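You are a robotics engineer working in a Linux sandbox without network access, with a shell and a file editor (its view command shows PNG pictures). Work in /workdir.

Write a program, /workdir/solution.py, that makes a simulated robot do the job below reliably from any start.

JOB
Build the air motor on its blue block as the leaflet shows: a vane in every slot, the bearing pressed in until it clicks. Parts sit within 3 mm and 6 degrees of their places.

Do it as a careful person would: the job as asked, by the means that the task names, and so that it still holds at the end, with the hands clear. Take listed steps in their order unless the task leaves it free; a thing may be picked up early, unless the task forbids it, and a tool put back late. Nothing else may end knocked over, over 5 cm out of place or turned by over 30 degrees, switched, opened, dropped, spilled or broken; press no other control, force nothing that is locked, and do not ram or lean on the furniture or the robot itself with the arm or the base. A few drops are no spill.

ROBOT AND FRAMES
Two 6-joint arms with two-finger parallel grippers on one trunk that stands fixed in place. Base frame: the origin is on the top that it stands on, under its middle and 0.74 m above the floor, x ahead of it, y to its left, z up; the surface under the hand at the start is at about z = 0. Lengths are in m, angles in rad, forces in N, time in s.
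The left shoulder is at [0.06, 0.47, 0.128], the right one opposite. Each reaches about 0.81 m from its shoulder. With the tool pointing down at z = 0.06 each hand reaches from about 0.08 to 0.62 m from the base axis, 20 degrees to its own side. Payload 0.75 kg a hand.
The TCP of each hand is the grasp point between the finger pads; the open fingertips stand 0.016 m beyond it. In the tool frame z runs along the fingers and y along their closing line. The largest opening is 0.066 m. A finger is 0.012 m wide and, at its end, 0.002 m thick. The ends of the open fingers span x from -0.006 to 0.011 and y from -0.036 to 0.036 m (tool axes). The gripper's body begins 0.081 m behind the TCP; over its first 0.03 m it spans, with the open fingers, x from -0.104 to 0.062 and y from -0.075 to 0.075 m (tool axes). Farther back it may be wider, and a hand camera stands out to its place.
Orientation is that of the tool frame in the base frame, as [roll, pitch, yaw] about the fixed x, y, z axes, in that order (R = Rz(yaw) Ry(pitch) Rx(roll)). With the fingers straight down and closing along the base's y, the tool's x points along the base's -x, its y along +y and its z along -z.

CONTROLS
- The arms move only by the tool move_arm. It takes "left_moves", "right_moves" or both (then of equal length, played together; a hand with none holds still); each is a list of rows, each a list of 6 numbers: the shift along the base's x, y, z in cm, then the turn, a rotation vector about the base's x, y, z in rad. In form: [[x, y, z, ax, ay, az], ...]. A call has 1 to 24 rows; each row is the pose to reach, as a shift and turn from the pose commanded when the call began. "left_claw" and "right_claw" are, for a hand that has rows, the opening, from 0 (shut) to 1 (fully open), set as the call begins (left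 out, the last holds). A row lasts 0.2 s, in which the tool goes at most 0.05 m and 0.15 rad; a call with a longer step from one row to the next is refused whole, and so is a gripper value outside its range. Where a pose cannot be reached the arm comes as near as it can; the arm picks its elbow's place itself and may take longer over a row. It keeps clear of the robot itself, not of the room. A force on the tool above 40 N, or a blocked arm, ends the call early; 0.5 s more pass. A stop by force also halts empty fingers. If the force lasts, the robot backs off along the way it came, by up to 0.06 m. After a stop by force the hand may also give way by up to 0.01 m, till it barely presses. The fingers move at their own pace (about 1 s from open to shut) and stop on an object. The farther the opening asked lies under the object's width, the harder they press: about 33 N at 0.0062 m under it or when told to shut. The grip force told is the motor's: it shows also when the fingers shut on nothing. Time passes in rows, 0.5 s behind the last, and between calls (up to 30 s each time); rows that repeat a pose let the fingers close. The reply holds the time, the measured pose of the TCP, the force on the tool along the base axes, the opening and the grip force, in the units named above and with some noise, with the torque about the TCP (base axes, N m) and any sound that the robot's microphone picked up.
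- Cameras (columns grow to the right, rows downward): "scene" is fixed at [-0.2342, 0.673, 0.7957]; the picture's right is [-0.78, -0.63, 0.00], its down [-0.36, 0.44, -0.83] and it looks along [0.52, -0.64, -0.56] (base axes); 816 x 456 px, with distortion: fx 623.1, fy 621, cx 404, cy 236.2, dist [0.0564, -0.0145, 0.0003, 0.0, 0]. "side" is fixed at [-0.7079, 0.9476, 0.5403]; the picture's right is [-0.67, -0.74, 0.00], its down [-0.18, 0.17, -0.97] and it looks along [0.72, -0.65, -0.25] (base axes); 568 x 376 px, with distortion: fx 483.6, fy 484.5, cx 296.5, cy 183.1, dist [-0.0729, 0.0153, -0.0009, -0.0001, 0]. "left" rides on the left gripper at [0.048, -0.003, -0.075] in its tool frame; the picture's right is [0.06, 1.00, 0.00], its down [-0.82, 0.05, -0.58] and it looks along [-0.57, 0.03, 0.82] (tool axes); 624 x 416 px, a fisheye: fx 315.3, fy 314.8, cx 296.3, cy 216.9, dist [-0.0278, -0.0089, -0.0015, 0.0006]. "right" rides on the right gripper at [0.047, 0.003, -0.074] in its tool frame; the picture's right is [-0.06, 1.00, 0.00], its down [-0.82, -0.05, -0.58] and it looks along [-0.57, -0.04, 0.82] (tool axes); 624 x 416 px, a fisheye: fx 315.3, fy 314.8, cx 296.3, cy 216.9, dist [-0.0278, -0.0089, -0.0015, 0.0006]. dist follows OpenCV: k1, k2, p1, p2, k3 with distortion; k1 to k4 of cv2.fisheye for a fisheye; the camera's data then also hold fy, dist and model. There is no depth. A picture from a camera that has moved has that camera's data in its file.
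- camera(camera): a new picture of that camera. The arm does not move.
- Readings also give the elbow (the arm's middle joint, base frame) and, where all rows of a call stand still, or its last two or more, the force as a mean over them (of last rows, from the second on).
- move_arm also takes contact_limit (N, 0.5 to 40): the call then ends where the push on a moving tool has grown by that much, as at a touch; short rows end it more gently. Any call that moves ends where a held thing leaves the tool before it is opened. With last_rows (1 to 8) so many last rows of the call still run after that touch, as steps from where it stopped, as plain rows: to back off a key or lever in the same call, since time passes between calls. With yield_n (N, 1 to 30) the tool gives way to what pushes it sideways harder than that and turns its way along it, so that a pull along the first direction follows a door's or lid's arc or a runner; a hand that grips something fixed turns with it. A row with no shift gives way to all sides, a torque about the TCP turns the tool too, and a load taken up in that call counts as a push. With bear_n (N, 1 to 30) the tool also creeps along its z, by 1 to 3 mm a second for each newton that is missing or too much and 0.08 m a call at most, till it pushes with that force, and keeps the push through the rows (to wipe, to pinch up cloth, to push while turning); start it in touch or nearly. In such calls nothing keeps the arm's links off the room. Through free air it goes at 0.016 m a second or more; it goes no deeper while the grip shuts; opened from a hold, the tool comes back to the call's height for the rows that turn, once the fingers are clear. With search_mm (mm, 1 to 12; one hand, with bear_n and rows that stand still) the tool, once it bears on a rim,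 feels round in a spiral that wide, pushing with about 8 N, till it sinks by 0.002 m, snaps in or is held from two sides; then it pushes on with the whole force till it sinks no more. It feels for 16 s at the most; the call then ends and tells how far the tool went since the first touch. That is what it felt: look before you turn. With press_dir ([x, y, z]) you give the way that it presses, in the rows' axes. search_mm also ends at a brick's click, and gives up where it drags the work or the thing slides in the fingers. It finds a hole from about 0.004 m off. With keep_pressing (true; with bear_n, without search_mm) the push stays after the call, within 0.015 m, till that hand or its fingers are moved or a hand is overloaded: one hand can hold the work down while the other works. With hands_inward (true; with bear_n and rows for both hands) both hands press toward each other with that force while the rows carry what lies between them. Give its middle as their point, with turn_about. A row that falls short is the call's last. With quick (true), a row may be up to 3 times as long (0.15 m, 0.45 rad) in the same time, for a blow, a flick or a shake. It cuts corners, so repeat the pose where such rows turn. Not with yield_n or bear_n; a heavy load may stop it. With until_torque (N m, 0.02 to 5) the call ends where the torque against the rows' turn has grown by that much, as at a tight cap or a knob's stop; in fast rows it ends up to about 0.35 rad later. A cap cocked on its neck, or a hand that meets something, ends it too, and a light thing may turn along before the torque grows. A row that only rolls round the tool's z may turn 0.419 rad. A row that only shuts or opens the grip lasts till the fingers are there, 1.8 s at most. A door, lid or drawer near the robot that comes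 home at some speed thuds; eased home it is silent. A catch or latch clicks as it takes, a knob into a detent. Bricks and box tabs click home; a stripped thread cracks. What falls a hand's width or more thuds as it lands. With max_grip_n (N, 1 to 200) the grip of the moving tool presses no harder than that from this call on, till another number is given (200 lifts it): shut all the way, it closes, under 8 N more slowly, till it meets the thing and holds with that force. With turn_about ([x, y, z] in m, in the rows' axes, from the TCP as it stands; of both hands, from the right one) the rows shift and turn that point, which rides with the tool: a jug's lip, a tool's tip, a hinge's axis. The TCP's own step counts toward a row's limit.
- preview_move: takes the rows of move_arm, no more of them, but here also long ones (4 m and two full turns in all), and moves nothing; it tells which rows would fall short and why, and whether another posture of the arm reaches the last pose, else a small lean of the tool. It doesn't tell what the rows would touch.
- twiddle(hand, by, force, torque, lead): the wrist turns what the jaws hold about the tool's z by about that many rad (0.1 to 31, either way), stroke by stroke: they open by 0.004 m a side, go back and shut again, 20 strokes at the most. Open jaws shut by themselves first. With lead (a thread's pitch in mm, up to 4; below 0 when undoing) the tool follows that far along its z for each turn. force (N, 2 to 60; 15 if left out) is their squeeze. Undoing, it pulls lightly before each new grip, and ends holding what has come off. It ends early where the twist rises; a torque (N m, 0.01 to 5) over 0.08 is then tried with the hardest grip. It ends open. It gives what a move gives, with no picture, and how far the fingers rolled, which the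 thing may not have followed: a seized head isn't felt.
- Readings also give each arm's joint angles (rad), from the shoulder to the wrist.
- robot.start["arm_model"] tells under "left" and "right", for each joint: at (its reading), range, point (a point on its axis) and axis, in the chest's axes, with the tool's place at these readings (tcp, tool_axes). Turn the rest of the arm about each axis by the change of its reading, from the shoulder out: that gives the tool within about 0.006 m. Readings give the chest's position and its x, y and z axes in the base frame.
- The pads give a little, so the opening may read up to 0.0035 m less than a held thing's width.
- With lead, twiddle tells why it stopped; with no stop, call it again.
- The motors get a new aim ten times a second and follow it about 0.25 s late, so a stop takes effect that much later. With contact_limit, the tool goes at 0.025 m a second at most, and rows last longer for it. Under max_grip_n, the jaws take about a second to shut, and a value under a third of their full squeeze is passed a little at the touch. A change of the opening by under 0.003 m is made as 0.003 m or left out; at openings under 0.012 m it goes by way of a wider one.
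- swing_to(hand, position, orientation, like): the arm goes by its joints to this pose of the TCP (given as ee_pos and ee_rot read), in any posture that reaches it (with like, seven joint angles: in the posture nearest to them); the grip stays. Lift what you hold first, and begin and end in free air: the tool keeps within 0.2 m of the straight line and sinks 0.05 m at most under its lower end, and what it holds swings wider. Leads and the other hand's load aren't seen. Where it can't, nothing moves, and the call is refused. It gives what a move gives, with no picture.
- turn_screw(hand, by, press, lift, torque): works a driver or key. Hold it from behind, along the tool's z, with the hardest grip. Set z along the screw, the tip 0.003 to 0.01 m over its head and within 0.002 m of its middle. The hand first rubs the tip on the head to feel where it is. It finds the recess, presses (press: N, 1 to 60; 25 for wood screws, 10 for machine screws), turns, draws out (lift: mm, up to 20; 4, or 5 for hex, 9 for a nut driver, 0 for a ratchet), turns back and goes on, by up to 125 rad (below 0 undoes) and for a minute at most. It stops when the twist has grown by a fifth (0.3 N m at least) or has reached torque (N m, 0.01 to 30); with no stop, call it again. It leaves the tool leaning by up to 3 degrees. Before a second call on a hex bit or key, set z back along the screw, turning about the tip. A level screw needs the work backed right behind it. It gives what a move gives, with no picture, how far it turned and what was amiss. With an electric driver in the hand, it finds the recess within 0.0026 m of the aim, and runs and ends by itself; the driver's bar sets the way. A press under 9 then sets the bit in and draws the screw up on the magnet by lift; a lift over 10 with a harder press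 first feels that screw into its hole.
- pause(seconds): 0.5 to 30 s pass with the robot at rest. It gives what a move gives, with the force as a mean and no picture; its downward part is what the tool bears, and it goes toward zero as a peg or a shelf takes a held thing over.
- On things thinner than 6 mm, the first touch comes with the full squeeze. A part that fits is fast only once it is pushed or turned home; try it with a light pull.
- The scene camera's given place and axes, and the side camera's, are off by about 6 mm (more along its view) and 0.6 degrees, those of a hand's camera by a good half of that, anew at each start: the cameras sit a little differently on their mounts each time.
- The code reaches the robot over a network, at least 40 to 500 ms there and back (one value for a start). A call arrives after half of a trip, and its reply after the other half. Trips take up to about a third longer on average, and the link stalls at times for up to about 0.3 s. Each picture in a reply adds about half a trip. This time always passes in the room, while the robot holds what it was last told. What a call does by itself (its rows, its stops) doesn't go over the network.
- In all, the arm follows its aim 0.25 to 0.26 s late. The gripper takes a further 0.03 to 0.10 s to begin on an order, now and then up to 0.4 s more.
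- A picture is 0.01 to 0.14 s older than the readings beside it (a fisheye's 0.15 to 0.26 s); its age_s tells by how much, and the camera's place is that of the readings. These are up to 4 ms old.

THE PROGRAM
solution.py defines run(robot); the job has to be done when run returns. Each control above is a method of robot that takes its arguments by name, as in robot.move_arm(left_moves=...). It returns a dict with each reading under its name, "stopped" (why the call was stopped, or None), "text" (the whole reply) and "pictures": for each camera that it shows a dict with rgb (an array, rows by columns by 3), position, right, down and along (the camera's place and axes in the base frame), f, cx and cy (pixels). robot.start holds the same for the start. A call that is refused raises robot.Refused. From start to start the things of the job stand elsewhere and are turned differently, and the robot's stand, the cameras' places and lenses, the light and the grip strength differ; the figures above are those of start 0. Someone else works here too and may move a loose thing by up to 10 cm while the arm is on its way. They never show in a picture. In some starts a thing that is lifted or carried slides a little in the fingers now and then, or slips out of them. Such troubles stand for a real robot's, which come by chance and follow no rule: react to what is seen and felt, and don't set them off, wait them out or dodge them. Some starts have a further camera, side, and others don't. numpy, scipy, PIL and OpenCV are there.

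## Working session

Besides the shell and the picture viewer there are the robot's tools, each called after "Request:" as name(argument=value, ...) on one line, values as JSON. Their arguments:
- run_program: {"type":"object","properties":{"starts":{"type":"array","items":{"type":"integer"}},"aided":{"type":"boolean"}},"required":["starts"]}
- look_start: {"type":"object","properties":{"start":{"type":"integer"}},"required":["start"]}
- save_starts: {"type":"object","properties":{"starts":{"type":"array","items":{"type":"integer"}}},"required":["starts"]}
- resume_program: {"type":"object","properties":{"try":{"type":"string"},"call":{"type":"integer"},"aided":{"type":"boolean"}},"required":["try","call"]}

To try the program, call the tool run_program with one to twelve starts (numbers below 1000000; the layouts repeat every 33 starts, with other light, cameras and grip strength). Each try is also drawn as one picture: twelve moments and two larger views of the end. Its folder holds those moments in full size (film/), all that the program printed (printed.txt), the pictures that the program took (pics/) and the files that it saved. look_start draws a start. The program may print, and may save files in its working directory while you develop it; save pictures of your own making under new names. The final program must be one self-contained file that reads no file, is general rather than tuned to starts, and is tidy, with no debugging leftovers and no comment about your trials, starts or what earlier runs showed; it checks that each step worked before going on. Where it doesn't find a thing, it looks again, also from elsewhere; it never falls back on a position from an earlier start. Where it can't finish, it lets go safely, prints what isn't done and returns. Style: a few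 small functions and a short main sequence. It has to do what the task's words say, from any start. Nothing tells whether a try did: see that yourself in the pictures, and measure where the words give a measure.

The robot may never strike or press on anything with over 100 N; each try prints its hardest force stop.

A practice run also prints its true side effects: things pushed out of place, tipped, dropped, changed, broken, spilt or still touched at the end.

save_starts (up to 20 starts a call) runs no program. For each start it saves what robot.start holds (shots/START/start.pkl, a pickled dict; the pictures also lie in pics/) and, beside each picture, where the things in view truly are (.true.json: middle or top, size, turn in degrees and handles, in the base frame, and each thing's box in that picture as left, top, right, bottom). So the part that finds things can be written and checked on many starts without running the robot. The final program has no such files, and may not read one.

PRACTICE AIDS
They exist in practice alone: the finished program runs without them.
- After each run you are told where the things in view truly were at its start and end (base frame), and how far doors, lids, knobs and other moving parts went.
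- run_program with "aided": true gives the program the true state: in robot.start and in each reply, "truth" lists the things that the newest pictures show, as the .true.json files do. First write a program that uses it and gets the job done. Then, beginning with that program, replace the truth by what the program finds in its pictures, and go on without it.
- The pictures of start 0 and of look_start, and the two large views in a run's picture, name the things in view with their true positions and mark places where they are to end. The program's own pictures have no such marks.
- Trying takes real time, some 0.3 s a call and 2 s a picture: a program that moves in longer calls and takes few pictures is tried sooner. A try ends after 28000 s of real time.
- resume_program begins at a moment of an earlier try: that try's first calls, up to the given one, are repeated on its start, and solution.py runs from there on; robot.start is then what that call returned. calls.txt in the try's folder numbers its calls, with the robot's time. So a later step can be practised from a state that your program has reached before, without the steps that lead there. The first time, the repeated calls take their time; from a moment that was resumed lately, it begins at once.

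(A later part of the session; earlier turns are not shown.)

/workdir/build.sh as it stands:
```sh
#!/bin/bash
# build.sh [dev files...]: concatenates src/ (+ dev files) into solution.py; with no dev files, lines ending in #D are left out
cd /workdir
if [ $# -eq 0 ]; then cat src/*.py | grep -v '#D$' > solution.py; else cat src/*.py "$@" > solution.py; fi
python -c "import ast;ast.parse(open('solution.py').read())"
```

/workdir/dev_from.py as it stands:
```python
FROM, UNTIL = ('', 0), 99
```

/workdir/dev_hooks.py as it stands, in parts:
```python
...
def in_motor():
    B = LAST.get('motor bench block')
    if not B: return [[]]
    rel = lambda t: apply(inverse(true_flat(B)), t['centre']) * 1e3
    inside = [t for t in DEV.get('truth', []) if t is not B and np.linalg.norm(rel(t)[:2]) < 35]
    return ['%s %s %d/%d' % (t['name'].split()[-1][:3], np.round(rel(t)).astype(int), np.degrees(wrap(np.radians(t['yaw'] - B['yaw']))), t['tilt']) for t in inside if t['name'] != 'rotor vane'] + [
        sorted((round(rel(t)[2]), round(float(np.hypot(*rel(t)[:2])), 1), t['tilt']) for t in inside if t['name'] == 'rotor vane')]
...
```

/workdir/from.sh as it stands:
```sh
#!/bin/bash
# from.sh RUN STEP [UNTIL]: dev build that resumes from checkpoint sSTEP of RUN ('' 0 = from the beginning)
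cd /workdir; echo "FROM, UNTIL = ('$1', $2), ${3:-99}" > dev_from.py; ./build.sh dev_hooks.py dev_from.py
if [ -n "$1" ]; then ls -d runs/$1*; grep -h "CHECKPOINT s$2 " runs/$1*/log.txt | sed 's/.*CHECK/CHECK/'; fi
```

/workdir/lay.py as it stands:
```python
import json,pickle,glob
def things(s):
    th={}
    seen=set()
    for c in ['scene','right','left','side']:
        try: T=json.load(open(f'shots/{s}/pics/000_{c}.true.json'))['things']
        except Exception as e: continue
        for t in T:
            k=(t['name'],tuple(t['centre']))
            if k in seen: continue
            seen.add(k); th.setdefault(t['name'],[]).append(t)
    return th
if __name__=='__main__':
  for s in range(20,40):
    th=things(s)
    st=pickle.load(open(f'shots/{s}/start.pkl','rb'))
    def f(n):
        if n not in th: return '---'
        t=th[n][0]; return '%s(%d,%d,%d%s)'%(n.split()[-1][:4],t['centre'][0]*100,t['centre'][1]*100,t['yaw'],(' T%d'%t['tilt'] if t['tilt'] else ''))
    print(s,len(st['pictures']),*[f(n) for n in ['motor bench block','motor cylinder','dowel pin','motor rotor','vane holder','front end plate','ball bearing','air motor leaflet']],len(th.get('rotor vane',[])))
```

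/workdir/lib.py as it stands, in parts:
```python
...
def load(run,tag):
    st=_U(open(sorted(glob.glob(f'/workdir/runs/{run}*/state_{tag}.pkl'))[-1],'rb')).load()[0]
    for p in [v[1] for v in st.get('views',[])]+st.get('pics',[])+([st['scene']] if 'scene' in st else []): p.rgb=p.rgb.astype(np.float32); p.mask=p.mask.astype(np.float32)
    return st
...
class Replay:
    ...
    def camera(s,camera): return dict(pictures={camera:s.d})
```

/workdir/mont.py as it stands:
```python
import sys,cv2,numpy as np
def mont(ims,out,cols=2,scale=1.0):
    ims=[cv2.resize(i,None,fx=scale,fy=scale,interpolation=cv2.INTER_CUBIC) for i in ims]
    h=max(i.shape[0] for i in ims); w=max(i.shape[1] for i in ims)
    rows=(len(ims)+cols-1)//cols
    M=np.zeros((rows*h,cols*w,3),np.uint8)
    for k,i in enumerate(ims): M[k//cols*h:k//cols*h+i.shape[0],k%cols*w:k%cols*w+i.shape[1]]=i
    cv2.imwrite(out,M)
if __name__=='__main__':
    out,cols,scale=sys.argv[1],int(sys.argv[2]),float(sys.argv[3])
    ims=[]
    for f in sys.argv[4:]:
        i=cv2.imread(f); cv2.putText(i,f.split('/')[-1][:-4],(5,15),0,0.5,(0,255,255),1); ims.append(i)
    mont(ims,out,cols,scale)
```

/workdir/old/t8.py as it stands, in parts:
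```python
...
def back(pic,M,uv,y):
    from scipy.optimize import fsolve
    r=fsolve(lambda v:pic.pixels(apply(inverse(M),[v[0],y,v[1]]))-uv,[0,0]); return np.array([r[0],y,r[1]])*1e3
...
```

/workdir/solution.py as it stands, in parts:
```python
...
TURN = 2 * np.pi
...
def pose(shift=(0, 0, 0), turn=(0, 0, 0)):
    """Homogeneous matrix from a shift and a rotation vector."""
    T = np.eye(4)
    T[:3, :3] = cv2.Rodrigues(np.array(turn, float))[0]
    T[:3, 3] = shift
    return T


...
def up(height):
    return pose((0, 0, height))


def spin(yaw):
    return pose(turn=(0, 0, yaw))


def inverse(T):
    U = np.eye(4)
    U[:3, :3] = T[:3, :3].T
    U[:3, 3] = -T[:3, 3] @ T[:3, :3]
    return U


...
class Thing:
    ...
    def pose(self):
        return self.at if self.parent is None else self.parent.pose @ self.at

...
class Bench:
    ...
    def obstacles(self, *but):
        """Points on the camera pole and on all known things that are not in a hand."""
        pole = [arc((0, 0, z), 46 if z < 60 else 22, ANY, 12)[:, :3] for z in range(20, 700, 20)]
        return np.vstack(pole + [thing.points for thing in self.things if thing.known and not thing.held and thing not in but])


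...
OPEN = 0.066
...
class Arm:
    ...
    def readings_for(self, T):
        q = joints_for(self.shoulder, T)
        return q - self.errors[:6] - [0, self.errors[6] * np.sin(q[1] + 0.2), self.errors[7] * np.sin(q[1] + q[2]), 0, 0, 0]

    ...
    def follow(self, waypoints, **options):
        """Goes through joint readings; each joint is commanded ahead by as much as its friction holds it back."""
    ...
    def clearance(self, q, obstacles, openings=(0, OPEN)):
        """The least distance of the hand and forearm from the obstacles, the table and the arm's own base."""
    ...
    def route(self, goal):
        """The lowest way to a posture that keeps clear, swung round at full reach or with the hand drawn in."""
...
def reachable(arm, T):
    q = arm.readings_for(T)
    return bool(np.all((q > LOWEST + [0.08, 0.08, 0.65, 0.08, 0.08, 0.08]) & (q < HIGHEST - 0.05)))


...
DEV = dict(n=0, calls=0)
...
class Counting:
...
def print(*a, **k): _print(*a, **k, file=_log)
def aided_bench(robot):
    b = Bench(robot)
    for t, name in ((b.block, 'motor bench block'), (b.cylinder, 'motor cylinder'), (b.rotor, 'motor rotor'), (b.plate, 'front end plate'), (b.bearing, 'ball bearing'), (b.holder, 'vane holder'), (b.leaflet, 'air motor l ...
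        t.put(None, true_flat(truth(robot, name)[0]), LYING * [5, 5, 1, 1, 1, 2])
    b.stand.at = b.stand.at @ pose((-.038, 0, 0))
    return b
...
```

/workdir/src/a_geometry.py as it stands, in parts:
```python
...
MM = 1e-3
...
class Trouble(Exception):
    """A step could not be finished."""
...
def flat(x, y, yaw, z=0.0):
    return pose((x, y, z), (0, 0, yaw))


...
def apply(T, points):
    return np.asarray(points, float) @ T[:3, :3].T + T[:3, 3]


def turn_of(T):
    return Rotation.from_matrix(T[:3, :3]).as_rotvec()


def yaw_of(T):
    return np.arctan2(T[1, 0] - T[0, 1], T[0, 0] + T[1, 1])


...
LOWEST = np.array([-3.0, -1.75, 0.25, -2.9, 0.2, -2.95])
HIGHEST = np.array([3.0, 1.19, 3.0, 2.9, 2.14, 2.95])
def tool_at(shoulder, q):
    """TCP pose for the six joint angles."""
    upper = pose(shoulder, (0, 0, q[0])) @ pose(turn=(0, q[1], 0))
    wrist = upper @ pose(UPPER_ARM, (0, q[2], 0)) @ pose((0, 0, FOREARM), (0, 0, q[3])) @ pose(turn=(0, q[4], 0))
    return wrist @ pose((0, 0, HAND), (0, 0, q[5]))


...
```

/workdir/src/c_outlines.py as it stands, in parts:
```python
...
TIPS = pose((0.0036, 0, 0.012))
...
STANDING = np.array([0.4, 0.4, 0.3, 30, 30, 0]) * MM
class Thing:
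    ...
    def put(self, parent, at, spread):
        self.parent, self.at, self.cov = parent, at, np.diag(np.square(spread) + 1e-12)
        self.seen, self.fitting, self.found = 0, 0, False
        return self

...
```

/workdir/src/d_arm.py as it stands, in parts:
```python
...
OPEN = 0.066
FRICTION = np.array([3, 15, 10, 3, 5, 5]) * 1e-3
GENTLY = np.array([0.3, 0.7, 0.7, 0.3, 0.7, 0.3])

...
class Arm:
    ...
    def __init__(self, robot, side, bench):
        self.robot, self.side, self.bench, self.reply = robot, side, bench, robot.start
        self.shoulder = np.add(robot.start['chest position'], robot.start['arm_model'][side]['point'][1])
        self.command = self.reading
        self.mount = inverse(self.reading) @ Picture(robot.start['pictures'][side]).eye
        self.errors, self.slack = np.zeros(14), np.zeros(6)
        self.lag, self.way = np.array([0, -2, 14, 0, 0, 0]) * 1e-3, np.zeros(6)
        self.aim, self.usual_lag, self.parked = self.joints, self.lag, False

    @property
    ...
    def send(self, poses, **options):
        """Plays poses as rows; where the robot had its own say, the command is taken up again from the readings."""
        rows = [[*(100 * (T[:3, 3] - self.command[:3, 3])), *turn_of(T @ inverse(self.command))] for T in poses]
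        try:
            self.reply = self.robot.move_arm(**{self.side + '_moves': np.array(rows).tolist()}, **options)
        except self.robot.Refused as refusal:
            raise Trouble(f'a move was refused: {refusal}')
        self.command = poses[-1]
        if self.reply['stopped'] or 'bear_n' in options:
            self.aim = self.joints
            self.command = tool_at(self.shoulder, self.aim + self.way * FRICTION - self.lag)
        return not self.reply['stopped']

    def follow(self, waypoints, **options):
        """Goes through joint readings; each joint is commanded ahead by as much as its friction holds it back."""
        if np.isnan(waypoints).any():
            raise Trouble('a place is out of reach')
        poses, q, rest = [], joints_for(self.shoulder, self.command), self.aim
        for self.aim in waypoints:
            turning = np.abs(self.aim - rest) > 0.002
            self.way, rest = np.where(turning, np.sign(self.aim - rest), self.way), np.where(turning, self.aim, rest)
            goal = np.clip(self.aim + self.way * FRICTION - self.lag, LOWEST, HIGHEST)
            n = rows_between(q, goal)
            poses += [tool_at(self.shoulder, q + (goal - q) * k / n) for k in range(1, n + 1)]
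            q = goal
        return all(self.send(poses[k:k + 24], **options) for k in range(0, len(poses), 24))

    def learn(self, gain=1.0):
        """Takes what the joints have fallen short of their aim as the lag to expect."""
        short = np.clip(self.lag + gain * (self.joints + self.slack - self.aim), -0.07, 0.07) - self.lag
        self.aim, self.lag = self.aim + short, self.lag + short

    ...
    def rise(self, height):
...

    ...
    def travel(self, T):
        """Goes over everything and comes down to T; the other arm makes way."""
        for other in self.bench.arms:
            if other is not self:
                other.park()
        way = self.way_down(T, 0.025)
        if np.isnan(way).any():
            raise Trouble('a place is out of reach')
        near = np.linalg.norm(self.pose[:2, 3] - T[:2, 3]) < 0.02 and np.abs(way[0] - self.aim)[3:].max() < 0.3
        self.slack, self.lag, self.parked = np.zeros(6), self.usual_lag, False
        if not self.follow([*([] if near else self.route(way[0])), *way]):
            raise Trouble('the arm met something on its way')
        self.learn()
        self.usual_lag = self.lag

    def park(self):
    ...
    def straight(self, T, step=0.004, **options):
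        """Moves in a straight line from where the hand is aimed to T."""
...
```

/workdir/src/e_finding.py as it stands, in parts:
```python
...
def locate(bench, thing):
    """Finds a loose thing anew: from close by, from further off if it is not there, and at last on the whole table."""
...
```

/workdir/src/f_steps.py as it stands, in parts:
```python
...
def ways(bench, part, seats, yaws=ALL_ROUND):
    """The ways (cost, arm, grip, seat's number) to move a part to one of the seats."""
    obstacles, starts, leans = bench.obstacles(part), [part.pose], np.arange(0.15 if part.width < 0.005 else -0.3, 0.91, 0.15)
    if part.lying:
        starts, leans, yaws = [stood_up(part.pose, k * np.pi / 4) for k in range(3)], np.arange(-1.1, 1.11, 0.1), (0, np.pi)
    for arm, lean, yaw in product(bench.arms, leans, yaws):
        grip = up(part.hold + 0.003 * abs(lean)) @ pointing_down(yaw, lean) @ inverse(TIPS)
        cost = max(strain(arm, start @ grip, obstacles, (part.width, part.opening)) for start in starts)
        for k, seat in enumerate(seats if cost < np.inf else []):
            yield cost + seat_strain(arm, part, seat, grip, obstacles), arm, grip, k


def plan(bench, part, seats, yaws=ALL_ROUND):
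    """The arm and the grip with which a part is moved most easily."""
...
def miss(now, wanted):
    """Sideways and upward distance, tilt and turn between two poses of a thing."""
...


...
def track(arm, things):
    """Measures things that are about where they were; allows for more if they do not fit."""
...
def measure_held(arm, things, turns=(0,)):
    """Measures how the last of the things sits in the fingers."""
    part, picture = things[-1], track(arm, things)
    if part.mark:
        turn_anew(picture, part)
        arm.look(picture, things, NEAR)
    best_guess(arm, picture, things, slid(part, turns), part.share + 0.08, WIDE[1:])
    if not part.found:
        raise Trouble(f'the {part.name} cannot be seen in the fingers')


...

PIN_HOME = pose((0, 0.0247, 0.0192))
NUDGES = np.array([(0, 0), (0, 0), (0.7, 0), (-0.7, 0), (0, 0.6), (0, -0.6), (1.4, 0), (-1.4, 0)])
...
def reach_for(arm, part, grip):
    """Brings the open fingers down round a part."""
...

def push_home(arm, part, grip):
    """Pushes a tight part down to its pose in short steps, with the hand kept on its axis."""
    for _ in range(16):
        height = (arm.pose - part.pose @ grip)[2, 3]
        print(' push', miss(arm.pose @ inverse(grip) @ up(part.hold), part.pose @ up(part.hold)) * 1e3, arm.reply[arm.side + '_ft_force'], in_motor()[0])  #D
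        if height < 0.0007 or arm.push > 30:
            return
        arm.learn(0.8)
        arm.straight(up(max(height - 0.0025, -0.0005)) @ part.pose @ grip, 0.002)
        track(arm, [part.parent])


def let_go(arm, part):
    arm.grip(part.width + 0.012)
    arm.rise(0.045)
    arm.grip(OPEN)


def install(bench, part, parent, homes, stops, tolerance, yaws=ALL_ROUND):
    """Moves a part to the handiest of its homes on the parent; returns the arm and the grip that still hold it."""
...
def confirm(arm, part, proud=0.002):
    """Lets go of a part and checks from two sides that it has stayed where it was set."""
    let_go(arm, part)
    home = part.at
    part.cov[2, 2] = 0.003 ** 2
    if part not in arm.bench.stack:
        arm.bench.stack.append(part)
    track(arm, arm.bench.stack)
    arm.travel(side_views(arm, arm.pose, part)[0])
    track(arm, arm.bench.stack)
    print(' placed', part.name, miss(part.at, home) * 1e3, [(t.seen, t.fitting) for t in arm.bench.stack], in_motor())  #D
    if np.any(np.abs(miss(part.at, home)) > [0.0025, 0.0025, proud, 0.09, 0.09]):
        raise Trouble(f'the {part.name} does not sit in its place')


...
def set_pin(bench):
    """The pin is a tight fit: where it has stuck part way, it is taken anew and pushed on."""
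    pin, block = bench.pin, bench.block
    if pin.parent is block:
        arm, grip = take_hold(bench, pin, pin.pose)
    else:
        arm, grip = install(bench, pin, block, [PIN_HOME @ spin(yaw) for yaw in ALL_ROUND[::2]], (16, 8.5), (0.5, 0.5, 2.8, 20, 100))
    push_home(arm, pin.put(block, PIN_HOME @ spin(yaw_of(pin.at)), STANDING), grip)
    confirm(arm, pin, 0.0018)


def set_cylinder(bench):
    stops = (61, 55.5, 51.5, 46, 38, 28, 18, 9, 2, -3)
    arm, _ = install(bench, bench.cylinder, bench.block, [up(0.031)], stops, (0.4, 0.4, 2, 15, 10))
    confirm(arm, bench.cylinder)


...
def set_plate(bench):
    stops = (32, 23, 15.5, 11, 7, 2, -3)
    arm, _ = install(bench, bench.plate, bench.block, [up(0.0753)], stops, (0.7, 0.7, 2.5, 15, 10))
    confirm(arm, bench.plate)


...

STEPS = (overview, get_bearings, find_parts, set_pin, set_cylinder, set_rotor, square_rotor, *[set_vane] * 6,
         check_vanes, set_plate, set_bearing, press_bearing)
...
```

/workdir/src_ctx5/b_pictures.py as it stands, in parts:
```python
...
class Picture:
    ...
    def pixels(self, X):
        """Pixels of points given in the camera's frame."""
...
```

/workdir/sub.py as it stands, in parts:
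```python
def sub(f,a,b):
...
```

View /workdir/v/a.png

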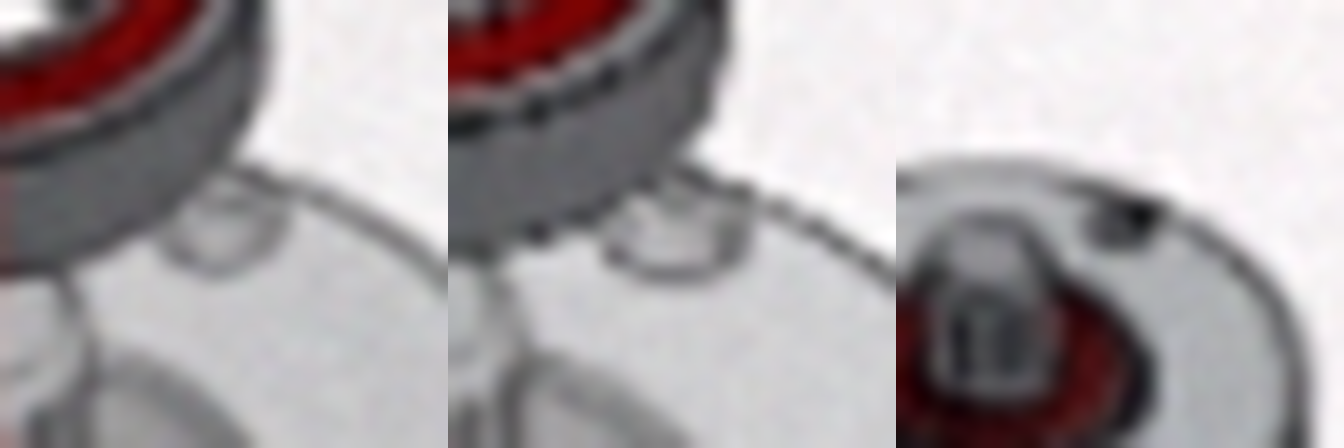

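```bash
cd /workdir && ./from.sh '' 0 && cat > dev_x.py <<'E'

def run(robot):
    robot = Counting(robot); b = aided_bench(robot); L = b.leaflet.pose
    arm = b.arms[0]; b.arms[1].parked = True
    up_face = np.array([0, 153, 262.]) / np.hypot(153, 262); inward = np.array([0, 262, -153.]) / np.hypot(153, 262)
    for x, s in ((-0.05, 0.075), (-0.05, 0.2), (0.05, 0.075), (-0.15, 0.075)):
        p = np.array([x, -0.096, 0]) + s * up_face
        best = None
        for roll in np.arange(0, TURN, 0.1):
            C = np.eye(4); C[:3, :3] = np.array([[1, 0, 0], np.cross(inward, [1, 0, 0]), inward]).T; C[:3, 3] = p - 0.128 * inward
            T = L @ C @ spin(roll) @ inverse(arm.mount)
            if reachable(arm, T) and reachable(arm, up(0.025) @ T):
                c = arm.clearance(arm.readings_for(T), b.obstacles(), (OPEN, OPEN))
                if best is None or c > best[0]: best = (c, T, roll)
        print(x, s, best and (best[0], best[2]))
        if best and best[0] > 0.012:
            arm.follow([arm.readings_for(pose(-0.08 * L[:3, :3] @ inward + [0, 0, .03]) @ best[1]), arm.readings_for(best[1])]) if DEV['calls'] else arm.follow([*arm.route(arm.readings_for(pose([-.06, 0, .06]) @ best[1])), arm.readings_for(best[1])])
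            robot.camera(camera='right')
E
cat dev_x.py >> solution.py
```

```text
(no output)
```

Request:
run_program(starts=[0], aided=true)

```text
start 0: the program ran to its end; ended at 13 s after 8 calls; force stops 0; side effects: none; picture: runs/044_start0/film.png
truly, at the start (base frame, m): motor bench block middle [0.304, -0.149, 0.017], turned 176.0 degrees; motor cylinder middle [0.36, -0.007, 0.023], turned 37.0 degrees; dowel pin middle [0.164, 0.082, 0.039], turned -120.0 degrees; motor rotor middle [0.117, -0.018, 0.042], turned -88.0 degrees; rotor vane middle [0.266, -0.291, 0.028], turned 23.0 degrees; rotor vane middle [0.279, -0.324, 0.028], turned 23.0 degrees; rotor vane middle [0.293, -0.357, 0.028], turned 23.0 degrees; rotor vane middle [0.307, -0.391, 0.028], turned 23.0 degrees; rotor vane middle [0.321, -0.424, 0.028], turned 23.0 degrees; rotor vane middle [0.335, -0.457, 0.028], turned 23.0 degrees; front end plate middle [0.127, -0.32, 0.006], turned 47.0 degrees; ball bearing middle [0.512, -0.399, 0.004], turned 157.0 degrees; vane holder middle [0.3, -0.374, 0.009], turned -67.0 degrees; fuse stand middle [0.275, 0.74, 0.007], turned 0.0 degrees; air motor leaflet middle [0.565, -0.068, 0.133], turned -88.0 degrees
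truly, at the end (base frame, m): motor bench block middle [0.304, -0.149, 0.017], turned 176.0 degrees; motor cylinder middle [0.36, -0.007, 0.023], turned 37.0 degrees; dowel pin middle [0.164, 0.082, 0.039], turned -120.0 degrees; motor rotor middle [0.117, -0.018, 0.042], turned -88.0 degrees; rotor vane middle [0.266, -0.291, 0.028], turned 23.0 degrees; rotor vane middle [0.279, -0.324, 0.028], turned 23.0 degrees; rotor vane middle [0.293, -0.357, 0.028], turned 23.0 degrees; rotor vane middle [0.307, -0.391, 0.028], turned 23.0 degrees; rotor vane middle [0.321, -0.424, 0.028], turned 23.0 degrees; rotor vane middle [0.335, -0.457, 0.028], turned 23.0 degrees; front end plate middle [0.127, -0.32, 0.006], turned 47.0 degrees; ball bearing middle [0.512, -0.399, 0.004], turned 157.0 degrees; air motor leaflet middle [0.565, -0.068, 0.133], turned -88.0 degrees; rotor holder middle [0.183, 0.115, 0.01], turned -120.0 degrees; fuse stand middle [0.275, 0.74, 0.007], turned 0.0 degrees
```

```bash
cd /workdir && cat runs/044*/log.txt; python mont.py v/a.png 2 1.25 $(ls runs/044*/pics/*.png | grep -v /000)
```

```text
-0.05 0.075 (np.float64(0.026113862810090947), np.float64(3.6))
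-0.05 0.2 (np.float64(0.02632409353878458), np.float64(4.1000000000000005))
0.05 0.075 (np.float64(0.02688516285704316), np.float64(3.6))
-0.15 0.075 (np.float64(0.025486736856896872), np.float64(4.0))
```

View /workdir/v/a.png

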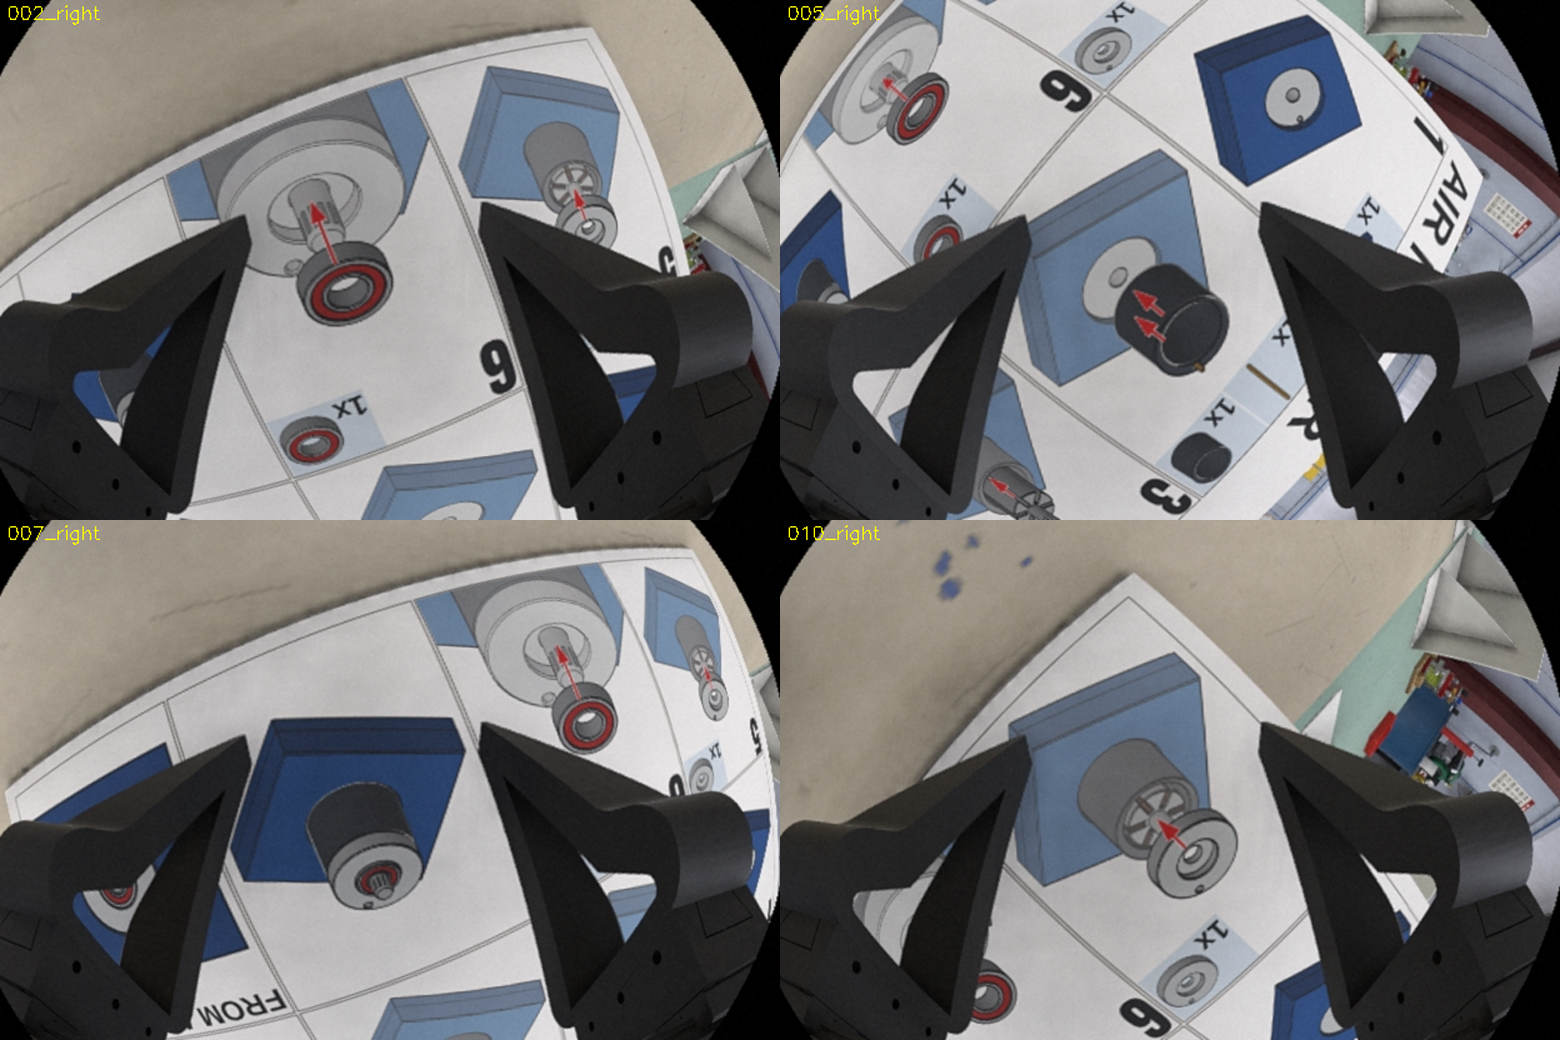

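```bash
cd /workdir && cat > t18.py <<'E'
from lib import *
L=flat(0.565,-0.068,np.radians(-88)); upf=np.array([0,153,262.])/np.hypot(153,262)
ims=[]
for f,(x,s),w in (('002',(-0.05,0.075),.085),('005',(-0.05,0.2),.06),('007',(0.05,0.085),.06)):
    p=glob.glob('runs/044*/pics/%s_right'%f+'.png')[0]; d=json.load(open(p[:-4]+'.json')); d['rgb']=cv2.imread(p)[...,::-1]; pic=Picture(d)
    u,v=np.meshgrid(np.linspace(-w/2,w/2,800),np.linspace(w/2,-w/2,800))
    P=np.array([0,-0.096,0])+(x+u)[...,None]*[1,0,0]+(s+v)[...,None]*upf
    uv=pic.pixels(apply(inverse(pic.eye)@L,P)).astype(np.float32)
    im=cv2.remap(pic.rgb,uv[...,0],uv[...,1],cv2.INTER_LANCZOS4)
    ims.append((255*(np.clip(im/200,0,1))**(.6 if f!='002' else 1.6)).astype(np.uint8)[...,::-1])
mont(ims,'v/a.png',2,1)
E
python t18.py
```

```text
(no output)
```

View /workdir/v/a.png

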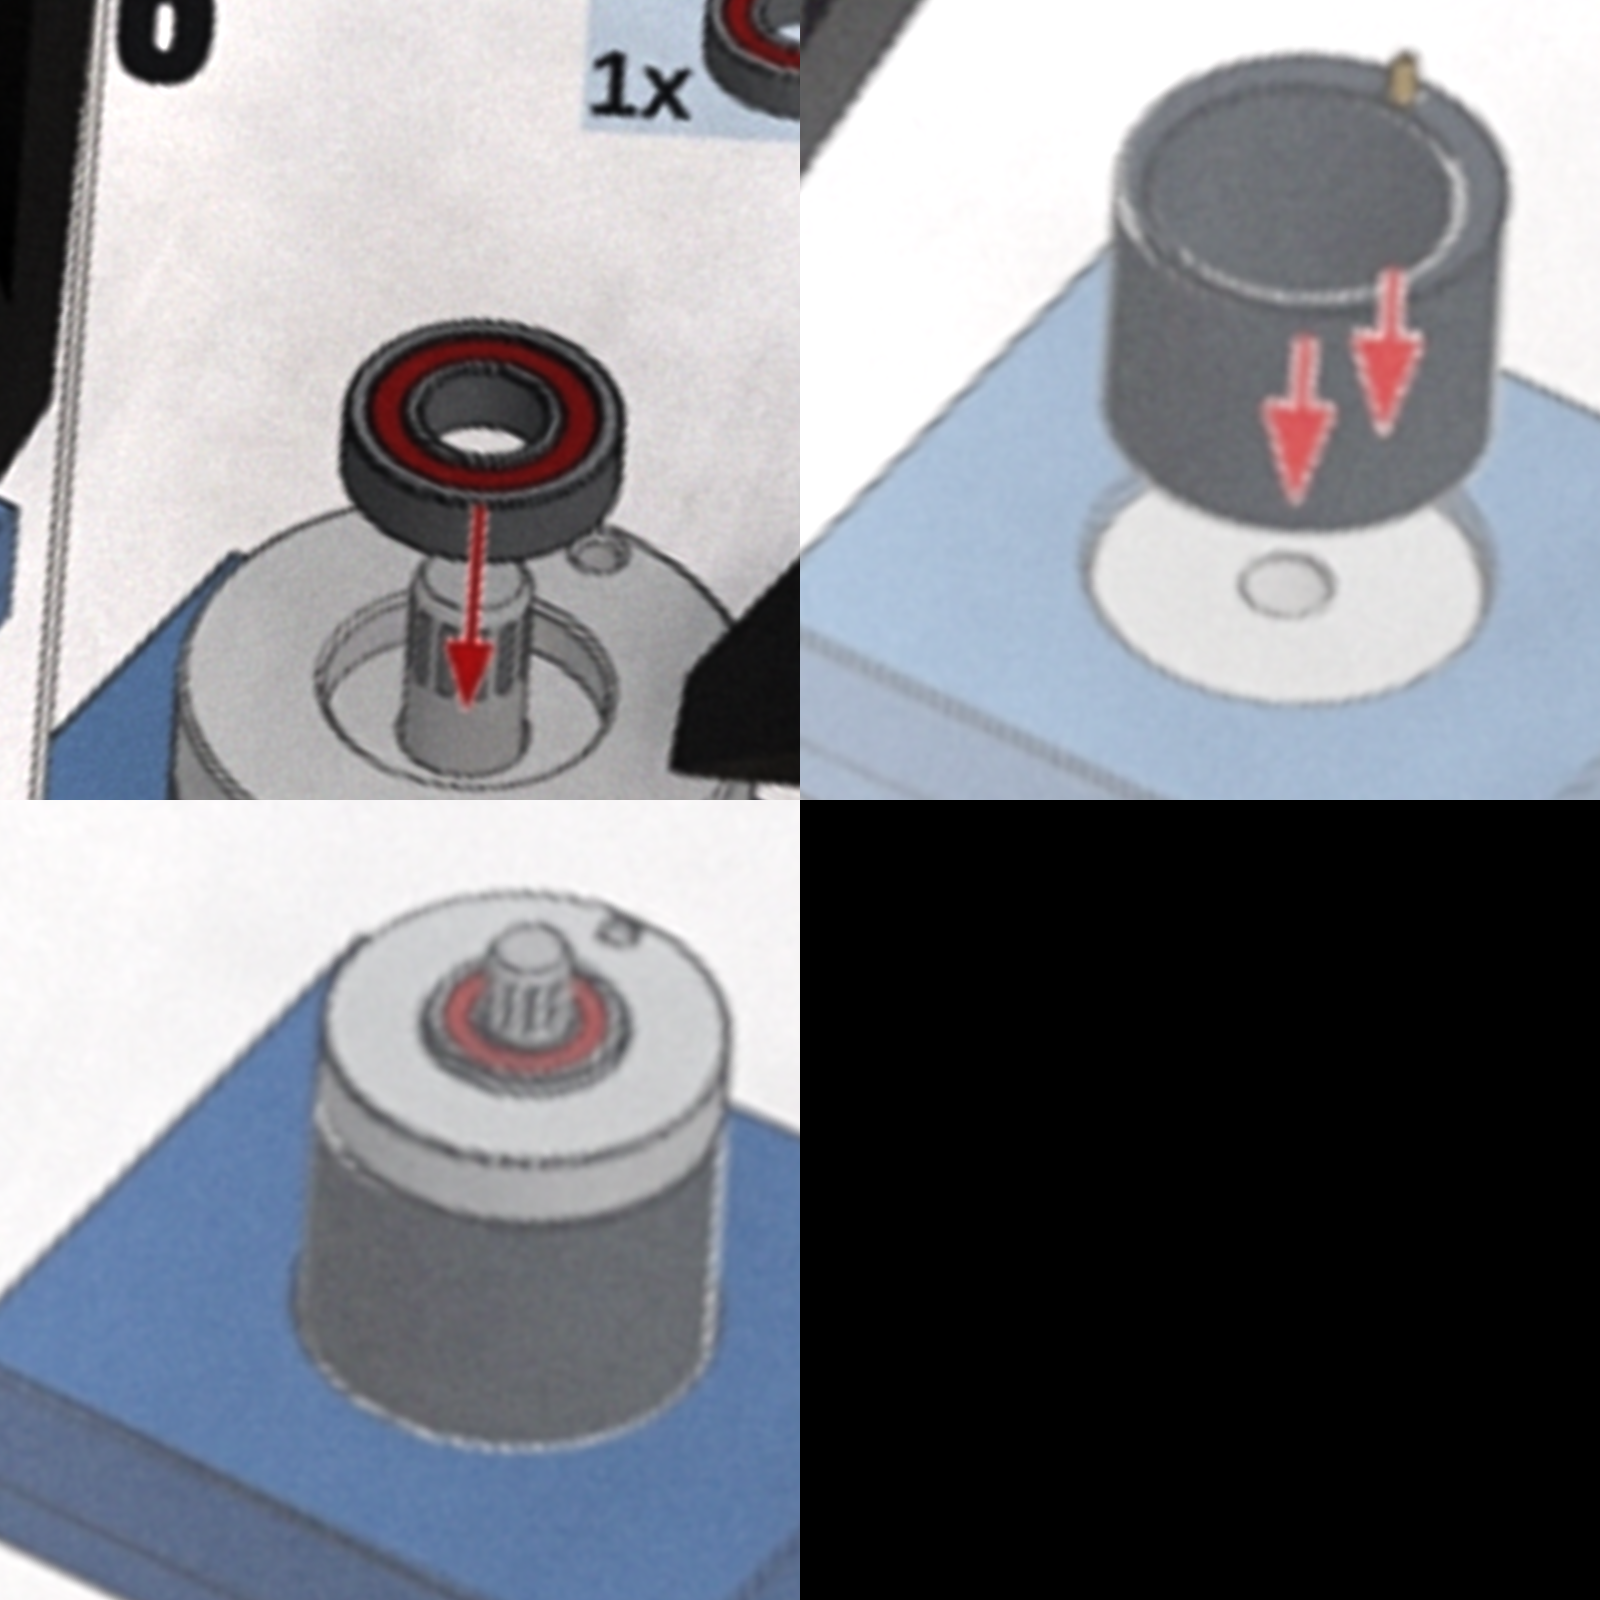

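```bash
cd /workdir && rm -rf src_ctx6 && cp -r src src_ctx6
cat > p1.py <<'E'
from sub import sub
A, F = 'src/d_arm.py', 'src/f_steps.py'
sub(A, '''FRICTION = np.array([3, 15, 10, 3, 5, 5]) * 1e-3
''', '''FRICTION, LAG = np.array([[3, 15, 10, 3, 5, 5], [0, -2, 14, 0, 0, 0]]) * 1e-3
STIFFNESS = np.array([45, 230, 230, 20, 45, 10])
''')
sub(A, '''        self.lag, self.way = np.array([0, -2, 14, 0, 0, 0]) * 1e-3, np.zeros(6)
        self.aim, self.usual_lag, self.parked = self.joints, self.lag, False
''', '''        self.aim, self.lag, self.way, self.parked = self.joints, LAG, np.zeros(6), False
''')
sub(A, '''        """Plays poses as rows; where the robot had its own say, the command is taken up again from the readings."""
''', '''        """Plays poses as rows; tells whether they ran to their end."""
''')
sub(A, '''            self.aim = self.joints
            self.command = tool_at(self.shoulder, self.aim + self.way * FRICTION - self.lag)
        return not self.reply['stopped']

    def follow(self, waypoints, **options):
        """Goes through joint readings; each joint is commanded ahead by as much as its friction holds it back."""
''', '''            self.take_up()
        return not self.reply['stopped']

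    def take_up(self):
        """Reckons the command anew from the readings."""
        self.aim = self.joints + self.slack
        self.command = tool_at(self.shoulder, self.aim + self.way * FRICTION - self.lag)

    def give(self, q):
        """How far each joint gives for a newton from below."""
        heights = np.array([tool_at(self.shoulder, q + turn)[2, 3] for turn in 1e-4 * np.eye(6)])
        return (heights - tool_at(self.shoulder, q)[2, 3]) / 1e-4 / STIFFNESS

    def follow(self, waypoints, load=0, **options):
        """Goes through joint readings; each joint is commanded ahead by as much as friction and a load hold it back."""
''')
sub(A, "self.aim + self.way * FRICTION - self.lag, LOWEST, HIGHEST)", "self.aim + self.way * FRICTION - self.lag - load * self.give(self.aim), LOWEST, HIGHEST)")
sub(A, "np.zeros(6), self.usual_lag, False", "np.zeros(6), LAG, False")
sub(A, '''        self.learn()
        self.usual_lag = self.lag
''', '''        self.take_up()
''')
sub(F, "pose((0, 0.0247, 0.0192))", "pose((0, 0.0247, 0.0153))")
sub(F, '''    if part.mark:
        bench.pin.cov''', '''    if part is bench.cylinder:
        bench.pin.cov''')
s = open(F).read()
a, b = s.index('def push_home'), s.index('def let_go')
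s = s[:a] + '''def push_home(arm, things, goal, depth):
    """Pushes the hand straight down to a depth below goal(), harder wherever it sticks; tells the height it got to."""
    lag, load, height = arm.lag, 0, miss(arm.pose, goal())[2] * -np.sign(goal()[2, 2]) * -1
    height = (arm.pose - goal())[2, 3]
    for _ in range(24):
        if height < 0.0007 - depth or load > 30:
            break
        arm.learn(0.6)
        arm.straight(up(height - 0.0012) @ goal(), 0.002, load=load)
        track(arm, things)
        before, height = height, (arm.pose - goal())[2, 3]
        print(' push', load, (apply(arm.pose, TIPS[:3, 3]) - apply(goal(), TIPS[:3, 3])) * 1e3, turn_of(arm.pose @ inverse(goal())) * 1e3, arm.reply[arm.side + '_ft_force'], np.round((arm.lag - lag) * 1e3), [m for m in in_motor() if 'pin' in m])  #D
        load += 2.5 * (before - height < 0.0007)
    arm.lag = lag
    arm.follow([arm.aim])
    return height


''' + s[b:]
s = s.replace("    lag, load, height = arm.lag, 0, miss(arm.pose, goal())[2] * -np.sign(goal()[2, 2]) * -1\n    height = (arm.pose - goal())[2, 3]\n", "    lag, load, height = arm.lag, 0, (arm.pose - goal())[2, 3]\n")
open(F, 'w').write(s)
sub(F, '''    home = part.at
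    part.cov[2, 2]''', '''    home, part.at = part.at, part.at @ up(proud / 2)
    part.cov[2, 2]''')
sub(F, '''(16, 8.5), (0.5, 0.5, 2.8, 20, 100))
    push_home(arm, pin.put(block, PIN_HOME @ spin(yaw_of(pin.at)), STANDING), grip)
    confirm(arm, pin, 0.0018)
''', '''(20, 12.4), (0.5, 0.5, 2.8, 20, 100))
    pin.put(block, PIN_HOME @ spin(yaw_of(pin.at)), STANDING)
    push_home(arm, [block], lambda: pin.pose @ grip, 0)
    confirm(arm, pin, 0.009)
''')
sub(F, '''    stops = (61, 55.5, 51.5, 46, 38, 28, 18, 9, 2, -3)
    arm, _ = install(bench, bench.cylinder, bench.block, [up(0.031)], stops, (0.4, 0.4, 2, 15, 10))
    confirm(arm, bench.cylinder)
''', '''    top = (bench.pin.at[2, 3] + bench.pin.height - 0.031) / MM
    stops = (top + 5.5, top, top - 4.5, top - 10, 34, 26, 18, 9, 2, -3)
    arm, _ = install(bench, bench.cylinder, bench.block, [up(0.031)], stops, (0.4, 0.4, 2, 15, 10))
    bench.pin.put(bench.block, up(bench.pin.at[2, 3] - PIN_HOME[2, 3]) @ PIN_HOME, STANDING / 4)
    confirm(arm, bench.cylinder)


def press_pin(bench):
    """Pushes the pin to the bottom of its hole with the shut fingertips, now that the cylinder guides it."""
    pin = bench.pin
    pin.width, pin.hold, pin.opening = 0, pin.height + 0.004, 0
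    locate(bench, bench.block)
    arm, grip = plan(bench, pin, [pin.pose])
    lowest = TIPS[:3, 3] + [np.clip(0.001 - 0.015 * grip[2, 0], -0.0045, 0.0045), 0, 0.004]
    grip = pose([0, 0, pin.height] - apply(grip, lowest)) @ grip
    reach_for(arm, pin, grip)
    height = push_home(arm, bench.stack[::2], lambda: bench.block.pose @ PIN_HOME @ grip, 0.005)
    arm.rise(0.045)
    arm.grip(OPEN)
    print(' pressed pin', height, in_motor())  #D
    if abs(height) > 0.0025:
        raise Trouble('the pin does not go home')
    pin.put(bench.block, PIN_HOME, STANDING / 4)
''')
sub(F, "0.15 if part.width < 0.005 else -0.3", "0.15 if 0 < part.width < 0.005 else -0.3")
sub(F, "stops = (32, 23, 15.5, 11, 7, 2, -3)", "stops = (32, 23, 16, 11, 7, 3, -3)")
sub(F, "set_cylinder, set_rotor, square_rotor", "set_cylinder, press_pin, set_rotor, square_rotor")
E
PYTHONPATH=. python p1.py && grep -n "usual_lag" src/*.py dev_hooks.py; ./from.sh 043_start1 3
```

```text
runs/043_start1
CHECKPOINT s3 call 102
```

```bash
cd /workdir && sed -i 's/push_home(arm, bench.stack\[::2\], /push_home(arm, [bench.block, bench.cylinder], /' src/f_steps.py && ./from.sh 043_start1 3 7
```

```text
runs/043_start1
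CHECKPOINT s3 call 102
```

Request:
resume_program(try="043_start1", call=102, aided=true)

```text
start 1: the program ran to its end; ended at 669 s after 255 calls; force stops 1, the hardest at 40 N; side effects: none; picture: runs/045_start1/film.png
truly, at the start (base frame, m): motor bench block middle [0.155, 0.015, 0.017], turned -52.0 degrees; motor cylinder middle [0.305, -0.106, 0.023], turned -164.0 degrees; dowel pin middle [0.285, 0.052, 0.039], turned -96.0 degrees; motor rotor middle [0.203, 0.165, 0.02], turned -98.0 degrees; rotor vane middle [0.313, -0.281, 0.028], turned -11.0 degrees; rotor vane middle [0.306, -0.317, 0.028], turned -11.0 degrees; rotor vane middle [0.299, -0.352, 0.028], turned -11.0 degrees; rotor vane middle [0.293, -0.387, 0.028], turned -11.0 degrees; rotor vane middle [0.286, -0.423, 0.028], turned -11.0 degrees; rotor vane middle [0.28, -0.458, 0.028], turned -11.0 degrees; front end plate middle [0.4, -0.215, 0.006], turned -116.0 degrees; ball bearing middle [0.167, -0.269, 0.004], turned 124.0 degrees; vane holder middle [0.296, -0.37, 0.009], turned -101.0 degrees; fuse stand middle [0.275, 0.79, 0.007], turned 0.0 degrees
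truly, at the end (base frame, m): motor bench block middle [0.155, 0.015, 0.017], turned -52.0 degrees; motor cylinder middle [0.155, 0.015, 0.053], turned -51.0 degrees; dowel pin middle [0.174, 0.03, 0.048], turned -175.0 degrees; motor rotor middle [0.155, 0.015, 0.061], turned -52.0 degrees; rotor vane middle [0.313, -0.281, 0.028], turned -11.0 degrees; rotor vane middle [0.306, -0.317, 0.028], turned -11.0 degrees; rotor vane middle [0.299, -0.352, 0.028], turned -11.0 degrees; rotor vane middle [0.293, -0.387, 0.028], turned -11.0 degrees; rotor vane middle [0.286, -0.423, 0.028], turned -11.0 degrees; rotor vane middle [0.28, -0.458, 0.028], turned -11.0 degrees; front end plate middle [0.4, -0.215, 0.006], turned -116.0 degrees; ball bearing middle [0.167, -0.269, 0.004], turned 124.0 degrees; vane holder middle [0.296, -0.37, 0.009], turned -101.0 degrees; fuse stand middle [0.275, 0.79, 0.007], turned 0.0 degrees
```

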